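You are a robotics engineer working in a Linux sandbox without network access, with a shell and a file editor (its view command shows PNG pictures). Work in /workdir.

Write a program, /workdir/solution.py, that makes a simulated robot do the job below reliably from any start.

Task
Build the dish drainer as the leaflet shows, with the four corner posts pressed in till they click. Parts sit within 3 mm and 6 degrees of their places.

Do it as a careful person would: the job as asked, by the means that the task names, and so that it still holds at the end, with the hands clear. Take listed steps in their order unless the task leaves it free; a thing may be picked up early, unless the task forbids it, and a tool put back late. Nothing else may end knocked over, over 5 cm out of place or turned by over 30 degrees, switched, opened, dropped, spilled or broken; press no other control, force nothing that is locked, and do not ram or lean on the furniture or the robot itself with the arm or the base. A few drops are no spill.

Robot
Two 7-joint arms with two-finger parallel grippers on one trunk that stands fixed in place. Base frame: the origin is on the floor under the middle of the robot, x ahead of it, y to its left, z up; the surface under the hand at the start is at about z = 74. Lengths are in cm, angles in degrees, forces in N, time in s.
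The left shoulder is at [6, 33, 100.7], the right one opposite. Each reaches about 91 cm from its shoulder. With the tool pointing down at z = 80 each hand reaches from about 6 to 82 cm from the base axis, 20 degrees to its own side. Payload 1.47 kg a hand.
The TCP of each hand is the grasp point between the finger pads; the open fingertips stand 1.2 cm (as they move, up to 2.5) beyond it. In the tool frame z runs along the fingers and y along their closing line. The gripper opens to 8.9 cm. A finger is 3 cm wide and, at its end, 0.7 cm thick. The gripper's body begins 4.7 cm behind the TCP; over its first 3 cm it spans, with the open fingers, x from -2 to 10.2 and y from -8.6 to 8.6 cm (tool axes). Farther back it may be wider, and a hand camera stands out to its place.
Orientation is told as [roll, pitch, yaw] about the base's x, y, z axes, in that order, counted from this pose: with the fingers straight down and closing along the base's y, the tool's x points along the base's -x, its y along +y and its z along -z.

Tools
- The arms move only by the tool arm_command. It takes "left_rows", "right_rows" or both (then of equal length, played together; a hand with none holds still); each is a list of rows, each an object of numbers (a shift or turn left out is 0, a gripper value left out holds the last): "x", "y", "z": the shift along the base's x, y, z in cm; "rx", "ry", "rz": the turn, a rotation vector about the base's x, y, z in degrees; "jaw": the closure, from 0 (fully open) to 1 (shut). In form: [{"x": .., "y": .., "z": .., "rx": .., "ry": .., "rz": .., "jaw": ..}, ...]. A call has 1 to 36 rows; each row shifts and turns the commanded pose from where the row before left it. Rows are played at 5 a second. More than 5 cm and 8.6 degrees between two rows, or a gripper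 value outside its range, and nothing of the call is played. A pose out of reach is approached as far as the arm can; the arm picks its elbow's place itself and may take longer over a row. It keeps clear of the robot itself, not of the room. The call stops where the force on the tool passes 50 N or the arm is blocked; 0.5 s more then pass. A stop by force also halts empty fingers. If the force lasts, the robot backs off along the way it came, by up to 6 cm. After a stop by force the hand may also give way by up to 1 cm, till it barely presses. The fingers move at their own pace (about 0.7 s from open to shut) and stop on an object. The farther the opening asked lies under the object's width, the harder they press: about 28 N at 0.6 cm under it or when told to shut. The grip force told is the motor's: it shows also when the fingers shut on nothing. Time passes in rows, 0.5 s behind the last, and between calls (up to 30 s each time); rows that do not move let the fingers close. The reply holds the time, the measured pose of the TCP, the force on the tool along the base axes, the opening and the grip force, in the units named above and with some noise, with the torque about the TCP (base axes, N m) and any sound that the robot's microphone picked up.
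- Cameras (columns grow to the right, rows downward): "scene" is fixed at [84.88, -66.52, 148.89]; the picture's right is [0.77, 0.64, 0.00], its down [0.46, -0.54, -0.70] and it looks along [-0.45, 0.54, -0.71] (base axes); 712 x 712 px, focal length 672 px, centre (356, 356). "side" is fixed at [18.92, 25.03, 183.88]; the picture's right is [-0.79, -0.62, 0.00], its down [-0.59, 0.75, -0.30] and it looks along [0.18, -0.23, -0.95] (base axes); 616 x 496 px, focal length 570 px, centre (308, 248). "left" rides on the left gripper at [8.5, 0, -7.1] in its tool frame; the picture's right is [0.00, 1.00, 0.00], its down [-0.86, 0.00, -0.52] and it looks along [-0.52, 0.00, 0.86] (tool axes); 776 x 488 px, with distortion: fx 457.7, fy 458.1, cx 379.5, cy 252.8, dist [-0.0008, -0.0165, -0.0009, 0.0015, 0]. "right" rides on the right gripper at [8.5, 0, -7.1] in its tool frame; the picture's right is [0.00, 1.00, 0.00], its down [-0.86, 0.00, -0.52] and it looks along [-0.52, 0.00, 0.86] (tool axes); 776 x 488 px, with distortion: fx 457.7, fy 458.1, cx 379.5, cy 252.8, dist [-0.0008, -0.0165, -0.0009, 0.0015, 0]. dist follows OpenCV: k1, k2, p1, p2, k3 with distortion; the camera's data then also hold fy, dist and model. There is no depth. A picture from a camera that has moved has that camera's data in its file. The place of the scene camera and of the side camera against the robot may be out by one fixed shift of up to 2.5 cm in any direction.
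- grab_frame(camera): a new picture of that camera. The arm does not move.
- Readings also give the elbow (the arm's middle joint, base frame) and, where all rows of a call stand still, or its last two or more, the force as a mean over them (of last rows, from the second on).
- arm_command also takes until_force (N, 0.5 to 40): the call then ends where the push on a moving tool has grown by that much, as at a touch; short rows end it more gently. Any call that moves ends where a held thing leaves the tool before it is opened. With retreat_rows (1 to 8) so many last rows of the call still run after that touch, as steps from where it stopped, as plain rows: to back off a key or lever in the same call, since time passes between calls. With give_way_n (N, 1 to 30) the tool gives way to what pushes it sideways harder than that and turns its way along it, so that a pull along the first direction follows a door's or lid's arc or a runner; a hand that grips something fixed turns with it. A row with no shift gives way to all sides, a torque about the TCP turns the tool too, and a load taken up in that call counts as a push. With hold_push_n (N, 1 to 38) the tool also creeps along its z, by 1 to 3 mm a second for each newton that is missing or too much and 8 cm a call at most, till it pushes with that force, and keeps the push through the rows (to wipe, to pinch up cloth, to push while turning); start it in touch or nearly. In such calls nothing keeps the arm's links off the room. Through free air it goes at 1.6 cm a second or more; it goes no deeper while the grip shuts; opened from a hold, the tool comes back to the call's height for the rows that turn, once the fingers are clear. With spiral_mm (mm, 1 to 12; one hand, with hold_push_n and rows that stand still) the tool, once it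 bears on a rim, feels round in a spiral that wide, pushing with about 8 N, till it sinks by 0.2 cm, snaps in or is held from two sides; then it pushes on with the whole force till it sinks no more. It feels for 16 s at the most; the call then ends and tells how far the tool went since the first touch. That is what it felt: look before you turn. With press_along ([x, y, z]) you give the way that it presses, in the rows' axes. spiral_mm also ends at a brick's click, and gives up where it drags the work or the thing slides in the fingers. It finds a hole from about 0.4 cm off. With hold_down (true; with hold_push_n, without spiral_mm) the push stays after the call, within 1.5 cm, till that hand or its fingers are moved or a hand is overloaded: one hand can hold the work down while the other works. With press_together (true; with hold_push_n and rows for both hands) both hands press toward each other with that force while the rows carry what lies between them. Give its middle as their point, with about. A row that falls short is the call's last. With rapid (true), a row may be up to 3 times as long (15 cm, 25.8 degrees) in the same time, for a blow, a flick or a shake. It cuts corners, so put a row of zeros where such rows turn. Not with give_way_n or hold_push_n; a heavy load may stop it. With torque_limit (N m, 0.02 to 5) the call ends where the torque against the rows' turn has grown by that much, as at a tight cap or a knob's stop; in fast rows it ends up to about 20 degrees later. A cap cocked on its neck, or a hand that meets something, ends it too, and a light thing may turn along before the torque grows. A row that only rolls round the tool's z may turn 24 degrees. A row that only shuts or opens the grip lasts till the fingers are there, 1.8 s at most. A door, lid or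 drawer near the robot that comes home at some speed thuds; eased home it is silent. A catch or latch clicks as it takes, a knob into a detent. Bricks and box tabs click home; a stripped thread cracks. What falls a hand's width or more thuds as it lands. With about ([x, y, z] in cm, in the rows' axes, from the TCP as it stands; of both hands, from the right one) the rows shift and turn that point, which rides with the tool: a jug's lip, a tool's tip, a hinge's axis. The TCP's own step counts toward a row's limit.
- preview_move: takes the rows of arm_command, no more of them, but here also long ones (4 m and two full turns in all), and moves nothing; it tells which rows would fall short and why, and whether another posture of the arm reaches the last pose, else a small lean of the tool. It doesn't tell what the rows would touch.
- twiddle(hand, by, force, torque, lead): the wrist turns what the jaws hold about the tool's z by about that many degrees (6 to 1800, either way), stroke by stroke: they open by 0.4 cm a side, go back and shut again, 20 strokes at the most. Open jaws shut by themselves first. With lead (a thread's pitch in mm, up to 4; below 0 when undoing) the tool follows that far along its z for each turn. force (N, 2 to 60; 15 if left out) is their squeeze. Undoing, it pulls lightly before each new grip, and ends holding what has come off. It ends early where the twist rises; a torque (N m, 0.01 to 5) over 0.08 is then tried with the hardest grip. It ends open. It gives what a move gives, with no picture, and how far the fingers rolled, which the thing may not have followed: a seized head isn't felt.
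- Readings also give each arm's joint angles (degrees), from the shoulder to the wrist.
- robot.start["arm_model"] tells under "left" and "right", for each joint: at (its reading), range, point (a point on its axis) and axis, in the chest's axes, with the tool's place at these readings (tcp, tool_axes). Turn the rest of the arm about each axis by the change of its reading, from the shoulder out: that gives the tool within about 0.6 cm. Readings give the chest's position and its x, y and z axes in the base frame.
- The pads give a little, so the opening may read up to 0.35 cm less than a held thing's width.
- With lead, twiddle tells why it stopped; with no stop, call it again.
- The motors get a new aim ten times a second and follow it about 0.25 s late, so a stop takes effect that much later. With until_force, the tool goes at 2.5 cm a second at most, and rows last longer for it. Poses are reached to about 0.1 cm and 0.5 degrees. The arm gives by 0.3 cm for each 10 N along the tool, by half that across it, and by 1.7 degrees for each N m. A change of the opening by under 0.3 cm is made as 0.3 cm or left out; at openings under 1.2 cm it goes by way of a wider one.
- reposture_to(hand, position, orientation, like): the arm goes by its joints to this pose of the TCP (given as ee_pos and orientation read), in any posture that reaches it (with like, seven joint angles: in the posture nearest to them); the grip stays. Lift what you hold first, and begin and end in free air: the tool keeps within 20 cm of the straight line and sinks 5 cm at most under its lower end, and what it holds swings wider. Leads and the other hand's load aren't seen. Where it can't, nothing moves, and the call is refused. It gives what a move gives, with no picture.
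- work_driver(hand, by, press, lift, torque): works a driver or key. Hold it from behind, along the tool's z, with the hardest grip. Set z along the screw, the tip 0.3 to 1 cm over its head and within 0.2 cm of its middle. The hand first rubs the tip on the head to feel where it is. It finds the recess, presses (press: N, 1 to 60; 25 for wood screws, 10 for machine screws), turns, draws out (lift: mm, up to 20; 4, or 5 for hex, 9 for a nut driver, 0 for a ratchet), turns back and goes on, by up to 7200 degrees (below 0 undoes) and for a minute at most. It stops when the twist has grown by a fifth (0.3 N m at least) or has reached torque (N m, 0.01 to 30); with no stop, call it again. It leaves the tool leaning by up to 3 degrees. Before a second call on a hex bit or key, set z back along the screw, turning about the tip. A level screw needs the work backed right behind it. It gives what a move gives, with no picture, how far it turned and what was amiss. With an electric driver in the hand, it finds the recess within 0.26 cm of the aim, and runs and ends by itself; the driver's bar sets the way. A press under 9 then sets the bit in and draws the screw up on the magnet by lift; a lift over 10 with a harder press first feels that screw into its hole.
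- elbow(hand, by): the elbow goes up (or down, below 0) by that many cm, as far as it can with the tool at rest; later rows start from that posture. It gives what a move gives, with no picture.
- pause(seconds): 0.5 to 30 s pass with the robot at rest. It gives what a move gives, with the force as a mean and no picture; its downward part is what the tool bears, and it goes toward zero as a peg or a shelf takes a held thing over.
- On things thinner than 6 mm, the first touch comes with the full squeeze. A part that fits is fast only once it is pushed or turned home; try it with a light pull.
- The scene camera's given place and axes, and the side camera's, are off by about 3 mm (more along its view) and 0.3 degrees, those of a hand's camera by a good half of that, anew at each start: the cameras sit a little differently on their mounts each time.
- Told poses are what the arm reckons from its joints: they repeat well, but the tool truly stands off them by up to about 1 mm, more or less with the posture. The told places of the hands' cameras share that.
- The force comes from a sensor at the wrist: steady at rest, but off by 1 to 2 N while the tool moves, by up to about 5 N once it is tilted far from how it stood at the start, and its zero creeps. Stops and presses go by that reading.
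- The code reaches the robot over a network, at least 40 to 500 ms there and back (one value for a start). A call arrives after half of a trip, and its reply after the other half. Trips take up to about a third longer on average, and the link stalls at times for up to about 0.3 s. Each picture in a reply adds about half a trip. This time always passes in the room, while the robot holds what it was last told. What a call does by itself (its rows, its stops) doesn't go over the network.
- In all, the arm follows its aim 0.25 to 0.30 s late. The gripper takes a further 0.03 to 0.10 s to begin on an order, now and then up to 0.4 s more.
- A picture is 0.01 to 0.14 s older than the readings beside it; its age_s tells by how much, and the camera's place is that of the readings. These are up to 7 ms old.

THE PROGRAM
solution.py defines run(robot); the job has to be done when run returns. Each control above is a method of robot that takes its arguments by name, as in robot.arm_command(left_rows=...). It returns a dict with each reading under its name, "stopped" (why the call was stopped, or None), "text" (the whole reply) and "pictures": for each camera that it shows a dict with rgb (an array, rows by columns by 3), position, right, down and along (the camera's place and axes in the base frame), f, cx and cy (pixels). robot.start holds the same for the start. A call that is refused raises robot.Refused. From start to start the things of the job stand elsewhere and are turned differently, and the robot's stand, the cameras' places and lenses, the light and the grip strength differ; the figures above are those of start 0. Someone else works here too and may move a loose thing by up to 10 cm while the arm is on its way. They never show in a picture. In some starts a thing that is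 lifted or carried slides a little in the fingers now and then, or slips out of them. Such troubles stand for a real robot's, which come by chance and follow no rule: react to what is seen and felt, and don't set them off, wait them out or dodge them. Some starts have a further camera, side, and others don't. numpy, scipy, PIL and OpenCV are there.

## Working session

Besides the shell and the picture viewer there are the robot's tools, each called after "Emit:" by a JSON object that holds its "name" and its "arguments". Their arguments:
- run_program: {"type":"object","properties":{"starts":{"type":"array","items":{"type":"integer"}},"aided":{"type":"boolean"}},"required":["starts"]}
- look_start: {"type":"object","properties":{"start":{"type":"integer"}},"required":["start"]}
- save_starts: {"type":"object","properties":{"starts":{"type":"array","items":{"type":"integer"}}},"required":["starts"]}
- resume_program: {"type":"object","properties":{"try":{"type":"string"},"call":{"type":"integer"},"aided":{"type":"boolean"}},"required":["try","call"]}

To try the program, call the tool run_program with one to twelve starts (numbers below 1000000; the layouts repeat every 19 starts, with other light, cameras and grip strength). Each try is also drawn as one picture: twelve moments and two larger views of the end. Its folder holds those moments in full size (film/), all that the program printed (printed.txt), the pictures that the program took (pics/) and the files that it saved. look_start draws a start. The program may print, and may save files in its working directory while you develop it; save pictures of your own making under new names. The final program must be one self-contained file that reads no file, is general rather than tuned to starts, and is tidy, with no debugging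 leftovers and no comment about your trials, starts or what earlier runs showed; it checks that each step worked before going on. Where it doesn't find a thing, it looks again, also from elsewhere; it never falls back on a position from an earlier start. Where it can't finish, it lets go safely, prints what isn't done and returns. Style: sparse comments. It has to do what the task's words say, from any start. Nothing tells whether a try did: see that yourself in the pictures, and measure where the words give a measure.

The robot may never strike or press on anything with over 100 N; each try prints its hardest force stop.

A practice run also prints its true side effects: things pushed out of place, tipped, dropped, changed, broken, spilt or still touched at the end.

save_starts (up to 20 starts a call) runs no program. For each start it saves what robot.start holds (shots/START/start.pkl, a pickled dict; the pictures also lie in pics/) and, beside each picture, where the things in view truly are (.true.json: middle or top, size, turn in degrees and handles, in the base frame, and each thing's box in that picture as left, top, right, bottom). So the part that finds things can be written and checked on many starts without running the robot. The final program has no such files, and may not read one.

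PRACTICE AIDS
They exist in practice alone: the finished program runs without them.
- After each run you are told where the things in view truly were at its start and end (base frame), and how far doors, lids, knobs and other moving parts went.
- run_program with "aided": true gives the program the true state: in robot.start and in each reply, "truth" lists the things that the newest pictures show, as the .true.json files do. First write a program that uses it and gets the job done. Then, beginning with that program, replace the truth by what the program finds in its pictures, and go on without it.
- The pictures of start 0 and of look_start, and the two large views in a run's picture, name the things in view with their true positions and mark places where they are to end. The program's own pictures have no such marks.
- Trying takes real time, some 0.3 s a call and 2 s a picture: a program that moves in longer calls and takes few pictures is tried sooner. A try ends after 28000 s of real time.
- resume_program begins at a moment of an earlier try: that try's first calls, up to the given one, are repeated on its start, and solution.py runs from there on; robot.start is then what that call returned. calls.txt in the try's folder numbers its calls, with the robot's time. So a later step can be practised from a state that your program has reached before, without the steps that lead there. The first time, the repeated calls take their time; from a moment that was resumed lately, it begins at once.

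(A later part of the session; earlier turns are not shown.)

```bash
cd /workdir && ls && wc -l src/*.py && cat t25.py
```

```text
build.py
ev.sh
hl.sh
lg.sh
lib
pics
resume.py
runs
shots
solution.py
src
src_v1
src_v2
src_v3
src_v4
src_v5
src_v6
start0
t1.py
t10.py
t11.py
t12.py
t13.py
t14.py
t15.py
t16.py
t17.py
t18.py
t19.py
t2.py
t20.py
t21.py
t22.py
t23.py
t24.py
t25.py
t3.py
t4.py
t5.py
t6.py
t7.py
t8.py
t9.py
v
  130 src/10_geom.py
  256 src/20_shapes.py
  157 src/30_fit.py
  193 src/40_find.py
  172 src/50_arm.py
  222 src/60_plan.py
  719 src/70_job.py
 1849 total
import sys,time,warnings; sys.path.insert(0,'lib'); warnings.simplefilter('ignore')
from dev import *
import dev
f=lambda *a:' '.join(dev._fmt(x) for x in a).replace('0.00','0').replace('-0 ','0 ')
j=load_job(open('runs/022_start129/state_472.pkl','rb').read(),None); j.failed=[]
todo=[s for s in j.slots['peg'] if s not in j.placed]
part=[b for b in j.but(j.placed.values()) if b.kind=='peg' and b.parent is None][0]
print('slot',f(todo[0].pose()), 'centre',f(j.centre))
for T in (frame((47.23,-3.4,74.65),0,90,-122),frame((47.84,-3.67,74.65),0,90,-158.9),frame((46,3,74.65),0,90,-100),frame((44,-2,74.65),0,90,-90)):
    part.local=T
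    for c in (.6,.15):
        pl=j.planner(part,c)
        takes=[(a.side[0],g) for g,gr in enumerate(grasps('peg')) for a in j.arms if pl.best(a,part,g,np.add(gr.width,gr.margins))]
        ms=j.meetings(part); firsts=[pl.plan(part,m,True) for m in ms]
        print(f(part.middle()),c,len(takes),takes[:8],[ (p.arm and p.arm.side[0]) for p in firsts], len(j.spots(part)))
    t=time.time(); p=j.next_move([part],todo); print('  ->',p and (p.arm.side,p.cost),time.time()-t)
print([f(m.pose()) for m in ms])
```

```bash
cd /workdir && cat src/60_plan.py
```

```text
# ---------------------------------------------------------------- choosing grips

# A grasp holds the tool's pose on the part. The tool may come to it rocked sideways, so that the part
# turns as the jaws shut. A rough grasp only serves to pass the part on or set it down anew; for a
# shallow one the fingertips have to go right down to where the part lies.
Grasp = namedtuple('Grasp', 'cost pose rock width margins rough shallow')
Plan = namedtuple('Plan', 'cost part slot arm grasp take leave opening', defaults=[None] * 7)
Stroke = namedtuple('Stroke', 'arm start way bearing')


class Slot(Body):
    """A place for a part, which goes down by depth from where it first meets it.
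    One without a parent is in the air, where the other hand takes the part over."""

    def __init__(self, kind, local, parent, depth=0.):
        super().__init__(kind, local, parent)
        self.depth = depth


@functools.cache
def symmetries(kind):
    flips = (0, 180) if kind in BARS + ('divider',) else (0,)
    return [turned(np.eye(4), frame(yaw=yaw, roll=flip), SHAPES[kind].middle)
            for yaw in range(0, 360, 15 if kind in ('post', 'peg') else 180) for flip in flips]


def apart(part, slot):
    """How far a part is from a place: the shift of its middle and its turn."""
    errors = (untwist(inv(slot.pose() @ S) @ part.pose()) for S in symmetries(part.kind))
    return norm(part.middle() - slot.middle()), min(np.degrees(norm(e[3:5 if part.kind in ('post', 'peg') else 6])) for e in errors)


@functools.cache
def bearings(kind):
    """The ways to hold a part out so that the two hands can meet on it, each from its own side."""
    found = []
    for tilt, R in itertools.product((45, 0), Rotation.create_group('O').as_rotvec()):
        T = frame(roll=tilt) @ twist(np.r_[0, 0, 0, R]) @ frame(-SHAPES[kind].middle)
        if not any(np.allclose(T @ S, U, atol=.01) for S in symmetries(kind) for U in found):
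            found.append(T)
    return found


@functools.cache
def grasps(kind):
    found = []

    def add(F, width, cost=0., depth=1.1, leans=(0, 12, 24, 35, 45, -12, -24, -40), rolls=(0,), rough=False):
        """The jaws close along F's y, and the fingertips come down to its origin."""
        for lean, roll in itertools.product(leans, rolls):
            a = np.radians(abs(lean))
            G = frame((0, 0, depth * np.cos(a) + 1.5 * np.sin(a)), 0, lean) @ UPRIGHT @ frame((0, 0, depth - finger_reach(width)))
            side = np.sign(roll) * EY
            rocked = shifted(turned(G, frame(roll=roll), -(width / 2 + 1.15) * side), .16 * side)
            price = cost + (lean / 22) ** 2 * (1 if lean > 0 else 3) + (roll / 10) ** 2
            found.append(Grasp(price, F @ G, inv(G) @ rocked, width, (.9,) if roll else (1.7, .9), rough, depth < .3 or roll != 0))

    def lying(F, width, cost=0., depth=.5, leans=(0, 12, 24, -12)):
        for yaw in (0, 180):
            add(F @ frame(yaw=yaw), width, cost, depth, leans, rough=True)

    if kind in BARS:
        hx, hy, hz = SHAPES[kind].solids[0][1]
        for x in np.array((0, -.3, .3, -.6, .6)) * hx:
            for low in (.15, .35, .7, 1.):
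                add(frame((x, 0, low)), 2 * hy, abs(x) / 4 + 4 * (low - .15), .65)
            for low in (.4, 1.1):
                add(frame((x, low - hy, hz), roll=-90), 2 * hz, abs(x) / 8 + 2 * low, .65, (0, 12, 24, 35, -12), rough=True)
        for x in np.arange(-4, 4.1):
            add(frame((x, 0, .15)), 2 * hy, 1 + abs(x) / 4, .65, (0, 15), (-19, -14, -9, 9, 14, 19))
    elif kind == 'hoop':
        for lean in (0, 12, 24, 35, 45, -12, -24, -40):
            add(frame((0, 0, 5.95 - .012 * abs(lean)), 90), .6, leans=(lean,))
        for a, y in itertools.product((-25, 0, 30), (-4, 4)):
            leg = frame((0, 0, 4.05), roll=max(a, 0) * np.sign(y)) @ frame((-.18, y, min(a, 0) / 12), pitch=90)
            lying(leg, .6, abs(a) / 30, .2, (0, 8, 16, -8))
    elif kind == 'holder':
        add(frame((0, 0, 5), 90), 5.)
        lying(frame((0, 0, 2.6), 90) @ frame((1.8, 0, 0), pitch=90), 5., 0, 1.1)
        lying(frame((0, 0, 2.6), pitch=90), 8.5, 3, 1.1)
        lying(frame((0, 0, 2.5), 90, roll=180), 5., 0, 1.1)
    elif kind == 'divider':
        for low, cost in ((6.6, 0), (7.4, 1), (8.1, 2)):
            add(frame((0, 0, low)), .3, cost)
        lying(frame((0, 0, 4), 90) @ frame((-.03, 0, 0), pitch=90), 4.25, 0, .15, (0, 8, -8))
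    else:
        width, low, top = (1.4, 3.6, 5.4) if kind == 'post' else (1.3, 3.1, 4.8)
        add(frame((0, 0, low)), width)
        for z, cost in ((2, 0), (.9 if kind == 'post' else 1.3, 1), (top, 0)):
            lying(frame((.2 - width / 2, 0, z), pitch=90), width, cost)
    return sorted(found, key=lambda g: g.cost)


def taking(plan):
    """The tool's pose as the jaws shut."""
    return plan.part.pose() @ plan.take @ grasps(plan.part.kind)[plan.grasp].rock


def release_width(grasp):
    return min(max(grasp.width + .8, 1.3), OPEN)


def way_out(T, in_air=False):
    """The direction in which open fingers slide off a part: straight back, or as nearly up as can be."""
    return -T[:3, 2] if in_air else unit(EZ - round(T[2, 1], 1) * T[:3, 1])


class Planner:
    """Finds the arm and the grasp that suit both where a part is and where it is to go.
    giver tells the arm that holds the part out, if any, with its pose and opening."""

    def __init__(self, arms, solids, failed, giver, clearance):
        self.arms, self.solids, self.failed, self.giver, self.clearance = arms, solids, failed, giver, clearance
        self.choices, self.fits, self.around = (functools.cache(f) for f in (self._choices, self._fits, self._around))

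    def in_air(self, body):
        return body.parent is None if isinstance(body, Slot) else bool(self.giver)

    def tool(self, body, g, s):
        grasp = grasps(body.kind)[g]
        T = body.pose() @ symmetries(body.kind)[s] @ grasp.pose
        return T if isinstance(body, Slot) else T @ grasp.rock

    def _choices(self, arm, body, g):
        tools = [self.tool(body, g, s) for s in range(len(symmetries(body.kind)))]
        costs = [(arm.strain(U), s) for s, U in enumerate(tools) if not self.in_air(body) or -arm.sign * U[1, 2] > .35]
        return sorted(c for c in costs if c[0] < np.inf)

    def _around(self, body):
        solids = [s for s in self.solids if s[3] is not body]
        if self.giver and not isinstance(body, Slot):
            solids += [(T, half + .35, False, None) for T, half, _, _ in hand_solids(*self.giver[1:])]
        return Solids(solids).near(body.middle(), 24)

    def _fits(self, body, g, s, width):
        T, (skin, tips) = self.tool(body, g, s), hand_skin(width)
        way, need = way_out(T, self.in_air(body)), np.where(tips, .11, self.clearance)
        return not any((self.around(body).least(put(T, skin) + rise * way, .6) < need).any() for rise in (0, 1, 2.5, 5))

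    def best(self, arm, body, g, widths):
        for extra, width in zip((0, 1.5), widths):
            for cost, s in self.choices(arm, body, g):
                if self.fits(body, g, s, width):
                    return cost + extra, symmetries(body.kind)[s] @ grasps(body.kind)[g].pose, width

    def plan(self, part, slot, rough=False):
        found = Plan(np.inf)
        arms = [arm for arm in self.arms if not self.giver or arm is not self.giver[0]]
        for (g, grasp), arm in itertools.product(enumerate(grasps(part.kind)), arms):
            cost = grasp.cost + 2 * self.failed.count((part, arm, g))
            if cost >= found.cost or grasp.rough > rough or not self.choices(arm, part, g) or not self.choices(arm, slot, g):
                continue
            if cost + self.choices(arm, part, g)[0][0] + self.choices(arm, slot, g)[0][0] < found.cost:
                take = self.best(arm, part, g, np.minimum(np.add(grasp.width, grasp.margins), OPEN))
                leave = take and self.best(arm, slot, g, (release_width(grasp),))
                if leave and cost + take[0] + leave[0] < found.cost:
                    found = Plan(cost + take[0] + leave[0], part, slot, arm, g, take[1], leave[1], take[2])
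        return found

    def route(self, part, slot, spots, moves):
        """The first of so many moves that bring a part to its slot by way of spots, costed as a whole."""
        if moves == 1:
            return self.plan(part, slot)
        found = Plan(np.inf)
        for first in sorted((self.plan(part, spot, True) for spot in spots), key=lambda p: p.cost):
            if first.cost < found.cost:
                spot, width = first.slot, grasps(part.kind)[first.grasp].width
                giver = (first.arm, spot.pose() @ first.leave, width) if spot.parent is None else None
                then = Planner(self.arms, [s for s in self.solids if s[3] is not part], [], giver, self.clearance)
                cost = first.cost + then.route(Body(part.kind, spot.pose()), slot, spots, moves - 1).cost
                found = min(found, first._replace(cost=cost), key=lambda p: p.cost)
        return found

    def can_take(self, part):
        return any(self.best(arm, part, g, [min(grasp.width + grasp.margins[0], OPEN)])
                   for (g, grasp), arm in itertools.product(enumerate(grasps(part.kind)), self.arms))

    def slides(self, part, front):
        """The ways in which a part can slide without coming nearer than x = front, the most freeing first."""
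        T, shape, found = part.pose(), part.shape, []
        walls = Solids([s for s in self.solids if s[0][2, 3] + np.abs(s[0][2, :3]) @ s[1] > shape.lowest(T) + .25])
        walls, skin, core = walls.near(part.middle(), 32), put(T, shape.skin), put(T, shape.core)
        axis = unit(max(T[:2, :3].T * np.ptp(shape.skin, axis=0)[:, None], key=norm))
        for yaw in range(0, 360, 30):
            way, best = put(frame(yaw=yaw), (*axis, 0)), (-np.inf, None)
            caught = (walls.least(core, .1) < 0).sum()
            for length in np.arange(.25, 14.1, .25):
                P = skin + length * way
                if (walls.least(core + length * way, .1) < 0).sum() > caught or P[:, 0].min() < min(front, skin[:, 0].min()):
                    break
                if length % 2 == 0 or length == 1:
                    merit = walls.least(P, 3).mean() + 2 * self.can_take(Body(part.kind, shifted(T, length * way))) - length / 30
                    best = max(best, (merit, length * way), key=lambda f: f[0])
            found.append(best)
        return [way for _, way in sorted(found, key=lambda f: -f[0]) if way is not None]

    def stroke(self, part, way):
        """How shut fingertips can move a part along a way: from behind where there is room, else bearing on it."""
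        (skin, tips), own, ahead = hand_skin(0), Solids(part.solids()), unit(way)
        need, bite = np.where(tips, .08, .35), min(.3, .6 * own.half.min(1).max())
        sides = [put(frame(yaw=yaw), ahead) for yaw in (90, 270, 0, 180)]
        axes, spots = put(part.pose(), part.shape.axes), []
        for p in sorted(axes, key=lambda p: norm(p - part.middle() - ahead)):
            if all(norm((p - spot)[:2]) > 2 for spot in spots):
                spots.append(p)
        rear = min(axes, key=lambda p: p @ ahead + abs((p - part.middle()) @ sides[0]))
        offsets = [0 * ahead] + [r * side for r in (.4, .8, 1.2) for side in sides]
        leans = [0 * ahead] + [np.radians(lean) * side for lean in (12, 28) for side in sides]
        course = [s * ahead for s in np.arange(norm(way) + 2)] + [rise * EZ for rise in (1, 2.5, 5)]
        for spot, lean, offset, yaw in itertools.product([rear - 2 * ahead] + spots[:5], leans, offsets, range(0, 360, 90)):
            T = tool_at(np.r_[0, 0, 0, np.degrees(np.arctan2(way[1], way[0])) + yaw, lean])
            T = shifted(T, np.r_[(spot + offset)[:2], part.shape.lowest(part.pose())] - put(T, finger_reach(0) * EZ))
            strain, arm = min(((a.strain(T) + a.strain(shifted(T, way)), a) for a in self.arms), key=lambda f: f[0])
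            P = put(T, skin)
            while strain < np.inf and (gap := min(own.least(P, .1).min(), (self.around(part).least(P, .6) - need).min())) < 0:
                T, P = shifted(T, (.05 - gap) * EZ), P + (.05 - gap) * EZ
            lead = next((s for s in np.arange(0, 2.6, .25) if own.least(P[tips] + s * ahead, .1).min() < -bite), None)
            bearing = own.least(P[tips] - (bite + .1) * EZ, .1).min() < -bite and norm(offset - (offset @ T[:3, 0]) * T[:3, 0]) < .6
            if strain < np.inf and (lead or bearing) and all((self.around(part).least(P + d, .6) >= need).all() for d in course):
                return Stroke(arm, T, way + (0 if bearing else lead) * ahead, bearing)
```

```bash
cd /workdir && sed -n 1,380p src/70_job.py
```

```text
# ---------------------------------------------------------------- moving about and finding things

# What stands ready on each board, and how deep it sits there.
STOCK = dict(
    rack=[('hoop', frame((8, (i - 2.5) * 4.1, 1.2), 90), 2.2) for i in range(6)],
    tray=[('divider', frame((-7, -1, 1.2), 90), 2.)] + [('rail', frame((0, y, 1)), 0) for y in (-7.4, -12.2)]
    + [(kind, frame((x, y, z)), depth) for kind, y, z, depth in (('peg', 5.5, 1.4, 1.2), ('post', 10.8, 1.2, 1.8))
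       for x in (-10.5, -3.5, 3.5, 10.5)])


class Relief:
    """The heights of everything on the table, widened by 2 cm."""

    def __init__(self, bodies):
        self.z = np.full((140, 200), TABLE + 3, np.float32)
        for body in bodies:
            P = put(body.pose(), body.shape.skin)
            np.maximum.at(self.z, self.cells(P), P[:, 2])
        self.z = cv2.dilate(self.z, np.ones((5, 5)))

    def cells(self, P):
        return tuple(np.clip((P[:, :2] + (0, 100)).round().astype(int), 0, (139, 199)).T)

    def lift(self, P):
        return (self.z[self.cells(P)] - P[:, 2]).max() + 1.2


def hand_on(part):
    return part.parent if isinstance(part.parent, Arm) else None


class Bench:
    """What is known of the table, and the moves that need only that."""

    def __init__(self, robot):
        self.robot, self.arms, self.bodies, self.homes, self.boards, self.slots = robot, [], [], [], [], {}
        self.arms += [Arm(robot, side, self.arms) for side in ('right', 'left')]
        self.centre = np.array([55, 0, TABLE])

    def add(self, kind, local, parent=None):
        self.bodies.append(Body(kind, local, parent))
        return self.bodies[-1]

    def but(self, bodies):
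        return [b for b in self.bodies if b not in bodies]

    def family(self, body):
        """The fixture that a body stands on, and all that sits firmly on it."""
        root = body.line()[-1]
        return root, [b for b in self.bodies if root in b.line() and (b.kind, root.kind) != ('hoop', 'base')]

    def other(self, arm):
        return self.arms[1 - self.arms.index(arm)]

    def outline(self, arm):
        """Points on a hand and its load, in the tool frame; the load may have slid."""
        load = [put(b.local, b.shape.skin) + slid * EZ for b in self.bodies if b.parent is arm for slid in (0, 1.8)]
        return np.vstack([hand_skin(round(arm.width, 1))[0]] + load)

    def relief(self):
        return Relief([b for b in self.bodies if not hand_on(b)])

    def travel(self, arm, goal):
        """Goes up as far as needed, across and down."""
        if arm.turned_over:
            arm.unwind()
        skin, relief, way = self.outline(arm), self.relief(), [arm.T] + arm.path(goal, 4.4)
        poses, height = way, 0
        for _ in range(3):
            lifts = [(T[2, 3], relief.lift(put(T, skin))) for T in poses]
            height = max([height] + [z + lift for z, lift in lifts if lift > .01])
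            poses = [arm.within_reach(shifted(T, max(0, height - T[2, 3]) * EZ)) for T in way]
        arm.fly(poses[:1] + poses + [poses[-1], goal])

    def approach(self, arm, goal):
        """Travels to a pose that need not be reached exactly."""
        with contextlib.suppress(Trouble):
            self.travel(arm, goal)

    def gap(self, arm, T):
        """How far a hand at T would stay from the other hand, across the table."""
        own, far = (arm.sign * put(U, hand_skin(round(a.width, 1))[0])[:, 1] for a, U in ((arm, T), (self.other(arm), self.other(arm).T)))
        return own.min() - far.max()

    def make_way(self, arm, goal=None):
        """Parks the other arm beside the work, half stretched, unless it is clear of a given goal."""
        other = self.other(arm)
        y = self.centre[1] + (47 if other.sign > 0 else -55)
        spot = frame((other.shoulder[0] + np.sqrt(max(400, 47 ** 2 - (y - other.shoulder[1]) ** 2)), y, 103), 180) @ UPRIGHT
        if norm((other.T - spot)[:3, 3]) > 3 and (goal is None or min(self.gap(arm, goal), self.gap(arm, arm.T)) < 4):
            self.approach(other, spot)

    def station(self, arm, point, distance, yaw, pitch):
        """The pose from which a hand's camera shows a point, as near to the asked one as the arm can get."""
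        T = frame(yaw=yaw, pitch=pitch) @ UPRIGHT
        skin, relief = self.outline(arm), self.relief()
        T = shifted(T, point - put(T @ arm.mount, distance * EZ))
        for _ in range(2):
            P = put(T, skin)
            T = arm.within_reach(shifted(T, (0, min(0, arm.wall - 2 - P[:, 1].max()), max(0, relief.lift(P)))))
        return T

    def peer(self, arm, point, distance, winding, pitch):
        d = point - arm.shoulder
        self.approach(arm, self.station(arm, point, distance, np.degrees(np.arctan2(d[1], d[0])) + 180 + winding, pitch))
        return arm.look()

    def watch(self, arm, point):
        """Brings the other hand's camera to look at a point from the side."""
        other = self.other(arm)
        if other.width < 8:
            other.jaw(OPEN)
        for distance in (36, 42, 48, 54, 60):
            T = self.station(other, point, distance, arm.sign * (58 if point[0] > 52 else 115), -24)
            if self.gap(other, T) > 7:
                break
        if norm((other.T - T)[:3, 3]) > 4:
            self.approach(other, T)

    def look_round(self, arm, point, distance):
        """Three pictures of a point from different sides."""
        self.make_way(arm)
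        stations = ((-100, 5), (0, 15), (100, 5))[::1 if arm.winding(arm.T) < 0 else -1]
        return [self.peer(arm, point, distance, winding, pitch) for winding, pitch in stations]

    def locate(self, root, views, half, spread):
        """Finds the base, a board or the leaflet near its supposed pose. Tells whether it fits there."""
        group, others = self.family(root)[1], [b for b in self.bodies if root not in b.line()]
        top, yaws = TopView(views, root.local[:3, 3], half, others), yaw_of(root.local) + np.arange(-spread, spread + 1, 1.5)
        root.local = propose(top, root.kind, [frame((0, 0, TABLE))], yaws, 1)[0][1]
        fit(views, [root], [level(root, .5, 2)], self.bodies, .5)
        share = fit(views, group, [level(root, .2, 1)] + slacks(views), self.bodies, .3)[root][0]
        dbg('fixture', root.kind, root.local, share)
        return share > .45

    def relocate(self, root, arm, supposed):
        """Looks for a fixture afresh, from two heights."""
        for distance in (38, 46):
            root.local = supposed
            if self.locate(root, self.look_round(arm, supposed[:3, 3] - 4 * EX, distance), 26, 45):
                return
        raise Lost(f'the {root.kind} is not to be found')

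    def survey(self):
        right, left = self.arms
        first = [arm.view(self.robot.start['pictures'][arm.side]) for arm in self.arms]
        base = self.base = self.add('base', frame(self.centre, -90))
        if not self.locate(base, first, (34, 36), 21):
            self.relocate(base, right, frame(self.centre, -90))
        centre = self.centre = base.local[:3, 3].copy()
        right.limit, left.limit = centre[1] + 21, 29 - centre[1]
        right.wall = left.wall = centre[1] + 61
        leaflet, missing = self.add('leaflet', frame(centre + (16, 0, 0))), []
        for arm, kind, loose in zip(self.arms, ('tray', 'rack'), (['holder'], ['runner'] * 2)):
            views = self.look_round(arm, centre, 30)
            fit(views, [base], [Free(arm.lens, .25, .3), level(base, .3, .5)] + slacks(views), self.bodies, .5)
            dbg('lens', arm.lens.local, base.local)
            first += views
            middle = centre + (-2, arm.sign * 34, 0)
            views = self.look_round(arm, middle, 38)
            board = self.add(kind, frame(middle))
            self.boards.append(board)
            for part, local, depth in STOCK[kind]:
                self.homes.append(Slot(part, local, board, depth))
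                self.add(part, local, board)
            if not self.locate(board, views, 26, 24):
                self.relocate(board, arm, frame(middle))
            for part in loose:
                rated, T = search(part, views, middle, 32, self.bodies)
                dbg('loose', part, T, rated)
                if rated > SURE[part]:
                    self.add(part, T)
                else:
                    missing.append(Body(part, frame(middle - (10, arm.sign * 14, 0))))
        leaflet.local = frame(centre + (20, 0, 0))
        if not self.locate(leaflet, first, (14, 34), 12):
            self.relocate(leaflet, left, frame(centre + (16, 0, 0)))
        for part in missing:
            self.find(part)

    def glance(self, part, point, distance, half):
        """Searches round a point for a part: lying about, under where it last was, or in a free place
        made for it. Returns the best rating and pose."""
        arm, kind = self.arms[int(point[1] > self.centre[1] - 3)], part.kind
        arm.jaw(OPEN)
        views = self.look_round(arm, point, distance)
        solids = Solids([s for b in self.bodies for s in b.solids()])
        guesses = [(.1, shifted(place.pose(), share * place.depth * EZ)) for place in self.homes + self.slots.get(kind, [])
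                   for share in (0, .5) if place.kind == kind and all(norm(b.middle() - place.middle()) > 1 for b in self.bodies)]
        found = [search(kind, views, point, half, self.bodies, (0, 1, 2, 3))]
        for favour, guess in guesses + [(0, fallen(part.shape, part.pose(), solids))]:
            if norm((guess[:3, 3] - point)[:2]) < half:
                rated, T = settle_on(kind, guess, views, self.bodies, .7)
                found.append((rated + favour * (rated > .4), T))
        dbg('  cand all', [f[0] for f in found])
        dbg('found', kind, point, *max(found, key=lambda f: f[0]))
        return max(found, key=lambda f: f[0])

    def find(self, part):
        """Looks for a part that is not where it was believed to be: nearby, then all over the table.
        What only may be the part is looked at again from close by."""
        self.bodies, kind, found = self.but([part]), part.kind, []
        near = np.r_[part.middle()[:2], TABLE + 1]
        wide = sorted((self.centre + (-5, y, 1) for y in (-42, -15, 15, 42)), key=lambda p: norm(p - near))
        part.attach(None)
        for point, distance, half in [(near, 32, 22)] + [(p, 38, 28) for p in wide]:
            rated, T = self.glance(part, point, distance, half)
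            if .3 < rated < SURE[kind] + .05:
                rated, T = self.glance(Body(kind, T), put(T, part.shape.middle), 24, 12)
            if rated > SURE[kind] - .12:
                found.append((rated - norm(put(T, part.shape.middle) - near) / 400, T))
            if rated > SURE[kind]:
                break
        if not found:
            raise Lost(f'a {kind} is not to be found')
        part.local = max(found, key=lambda f: f[0])[1]
        self.bodies.append(part)


# ---------------------------------------------------------------- the job

WANTED = dict(runner=2, hoop=6, holder=1, divider=1, post=4, rail=2, peg=4)

# Where to try, against a slot's middle, when a part does not go in at once.
PROBES = [(0, 0, 0), (0, 0, 0), (0, .12, 0), (0, -.12, 0), (.14, 0, 0), (-.14, 0, 0), (0, 0, 0)]
# How far above its seat a part may seem to stop and yet be in; these two can only catch much higher up.
LEEWAY = dict(divider=.8, post=.7)


def sits(part, slot):
    return np.less(apart(part, slot), (.3, 6)).all()


def leans(part, slot):
    """Whether a hoop stands so far from upright that it may tip over within its holes."""
    return part.kind == 'hoop' and apart(part, slot)[1] > 1.5


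class Job(Bench):
    def __init__(self, robot):
        super().__init__(robot)
        self.placed, self.clicked, self.failed, self.plan = {}, set(), [], None

    def planner(self, part=None, clearance=.6):
        room = [(frame((50, 0, TABLE - 10)), (100, 200, 10), False, None), (frame((50, self.arms[0].wall + 10, 100)), (100, 10, 100), False, None)]
        arm = part and hand_on(part)
        solids = room + [s for b in self.but(self.placed.values()) + list(self.placed) for s in b.solids()]
        return Planner(self.arms, solids, self.failed, arm and (arm, arm.T, arm.width), clearance)

    def spots(self, part):
        """Free places on the boards where a part can be set down."""
        spots = [home for home in self.homes if home.kind == part.kind and home.depth]
        if part.kind in BARS + ('holder',):
            places = [(-6, y, 0) for y in (-10, -5, 0, 5, 10)] + [(x, y, 90) for x in (-11, -7, -3) for y in (-3, 3)]
            spots += [Slot(part.kind, frame((x, y, 1), yaw), board) for board in self.boards for x, y, yaw in places]
        free = []
        for spot in spots:
            solids = [s for b in self.but([part]) for s in b.solids() if b is not spot.parent or not spot.depth and s[0][2, 3] > TABLE + 1]
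            if Solids(solids).least(put(spot.pose(), spot.shape.skin), 1).min() > .9:
                free.append(spot)
        return free

    def meetings(self, part):
        """Places in the air where a part can change hands."""
        relief = self.relief()
        poses = [shifted(T, (min(self.centre[0], 48), self.centre[1] / 2, 0)) for T in bearings(part.kind)]
        return [Slot(part.kind, shifted(T, (relief.lift(put(T, part.shape.skin)) + 5) * EZ), None) for T in poses]

    def next_move(self, parts, slots):
        for clearance in (.6, .35, .15):
            planner = self.planner(parts[0], clearance)
            plans = [[planner.plan(p, s) for s in slots] for p in parts]
            costs = np.array([[min(p.cost, 99) for p in row] for row in plans])
            pairs = sorted(zip(*linear_sum_assignment(costs)), key=lambda k: costs[k])
            if costs[pairs[0]] < 99:
                return plans[pairs[0][0]][pairs[0][1]]
            for moves, (i, j) in itertools.product((2, 3), pairs):
                plan = planner.route(parts[i], slots[j], self.spots(parts[i]) + self.meetings(parts[i]), moves)
                if plan.arm:
                    return plan

    def troubles(self, part):
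        return sum(failed[0] is part for failed in self.failed)

    def choose(self, slots):
        """The next move. A part that has fallen comes first, as it may lie in the way of others."""
        parts = [b for b in self.but(self.placed.values()) if b.kind == slots[0].kind]
        troubled = [p for p in parts if self.troubles(p)]
        if plan := self.next_move([p for p in parts if hand_on(p)] or troubled or parts, slots):
            return plan
        for part in parts:
            if hand_on(part):
                self.let_go(part)
            if part.parent is None:
                self.find(part)
        in_vain = []
        for _ in range(12):
            if plan := self.next_move(parts, slots):
                return plan
            if not any(self.slide_out(part, in_vain) for part in parts if part.parent is None):
                break
        raise Lost(f'no {slots[0].kind} can be gripped and brought to its place')

    def slide_out(self, part, in_vain):
        """Slides a part out of a place where it cannot be gripped. Tells whether there was a way left to try."""
        planner = Planner(self.arms, [s for s in self.planner().solids if s[3] is not part], [], None, .6)
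        ways = [way for way in planner.slides(part, self.centre[0] - 20.5) if all(angle(way, v) > 15 for v in in_vain)]
        if not (stroke := next(filter(None, (planner.stroke(part, way) for way in ways)), None)):
            return False
        arm, before = stroke.arm, part.middle()
        dbg('PUSH', part.kind, part.pose(), stroke.way, arm.side, stroke.start, stroke.bearing)
        self.make_way(arm)
        arm.jaw(0)
        self.approach(arm, shifted(stroke.start, 2 * EZ))
        arm.shift(-(3.4 if stroke.bearing else 2) * EZ, .15, until_force=3)
        if norm((arm.T - stroke.start)[:3, 3] + .7 * EZ) < 1.2:
            arm.shift(-.12 * stroke.bearing * EZ)
            dbg(' bear', (arm.T - stroke.start)[:3, 3], arm.force)
            arm.shift(stroke.way, .5, until_force=10)
            part.local = shifted(part.local, (arm.T - stroke.start)[:3, 3] * (1, 1, 0))
        dbg(' pushed', (arm.T - stroke.start)[:3, 3], arm.force)
        arm.shift(5 * EZ)
        self.find(part)
        in_vain[:] = in_vain + [stroke.way] if norm(part.middle() - before) < .5 else []
        return True

    def examine(self, plan):
        """Hovers over the part and makes sure of its pose. Tells whether the plan still holds."""
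        arm, part, giver = plan.arm, plan.part, hand_on(plan.part)
        before, goal = part.pose(), taking(plan)
        if giver:
            self.travel(arm, shifted(goal, 14 * way_out(goal, True)))
            views = [arm.look()]
            arm.shift(-9 * way_out(goal, True))
        elif part.parent is None:
            views = [self.peer(arm, part.middle(), 22, arm.winding(goal) - np.copysign(70, arm.winding(goal)), 0)]
            self.travel(arm, shifted(goal, 7 * EZ))
        else:
            views = []
            self.travel(arm, shifted(goal, 5 * EZ))
        views.append(arm.look())
        if giver:
            self.in_hand(part, views + [giver.look()], part.local, 5)
        elif part.parent is None:
            part.local = settle_on(part.kind, before, views, self.but([part]), .5)[1]
        else:
            root, group = self.family(part)
            supposed = root.local
            own = dict(rail=level(part, .3, 1), divider=Free(part, (.1, .1, 0), (3, 0, 1))).get(part.kind, Free(part, (.02, .02, 0), .4))
            shares = fit(views, group, [level(root, .15, .2), own], self.bodies, .7 if part.kind == 'divider' else .3)
            if max(shares[root][0], shares[part][0]) < .4:
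                self.relocate(root, arm, supposed)
                return False
        share = fit(views[-1:], [part], slacks(views[-1:]), self.bodies, .15)[part]
        dbg('pre', part.kind, share, 'moved', inv(before) @ part.pose(), 'local', part.local)
        if share[0] < .4:
            raise Trouble(f'the {part.kind} is no longer where it was')
        steady = norm(put(part.pose(), part.shape.skin) - put(before, part.shape.skin)).max() < .6
        if giver and not steady:
            arm.shift(9 * way_out(goal, True))
        return steady

    def pick(self, plan):
        arm, part, giver, grasp = plan.arm, plan.part, hand_on(plan.part), grasps(plan.part.kind)[plan.grasp]
        goal, loose = taking(plan), part.parent is None
        way, start = way_out(goal, giver), 2.5 if part.kind in BARS else 4.4
        shallow = grasp.shallow and not giver
        if arm.follow(arm.path(shifted(goal, start * way), 3)) or arm.shift((.5 * shallow - start) * way, 1., until_force=6):
            dbg('BUMP', arm.T, goal)
            raise Trouble('the fingers met something')
        if shallow:
            growth = finger_reach(grasp.width) - finger_reach(plan.opening)
            arm.shift(-(.9 + growth) * way, .12, until_force=3)
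            if grasp.rough:
                arm.shift((.07 + growth) * way)
        arm.jaw(0)
        dbg(' grip', arm.width, arm.force, inv(goal) @ arm.T)
        if not -.25 < arm.width - grasp.width < (.6 if grasp.rough else .4 if grasp.shallow else .2):
```

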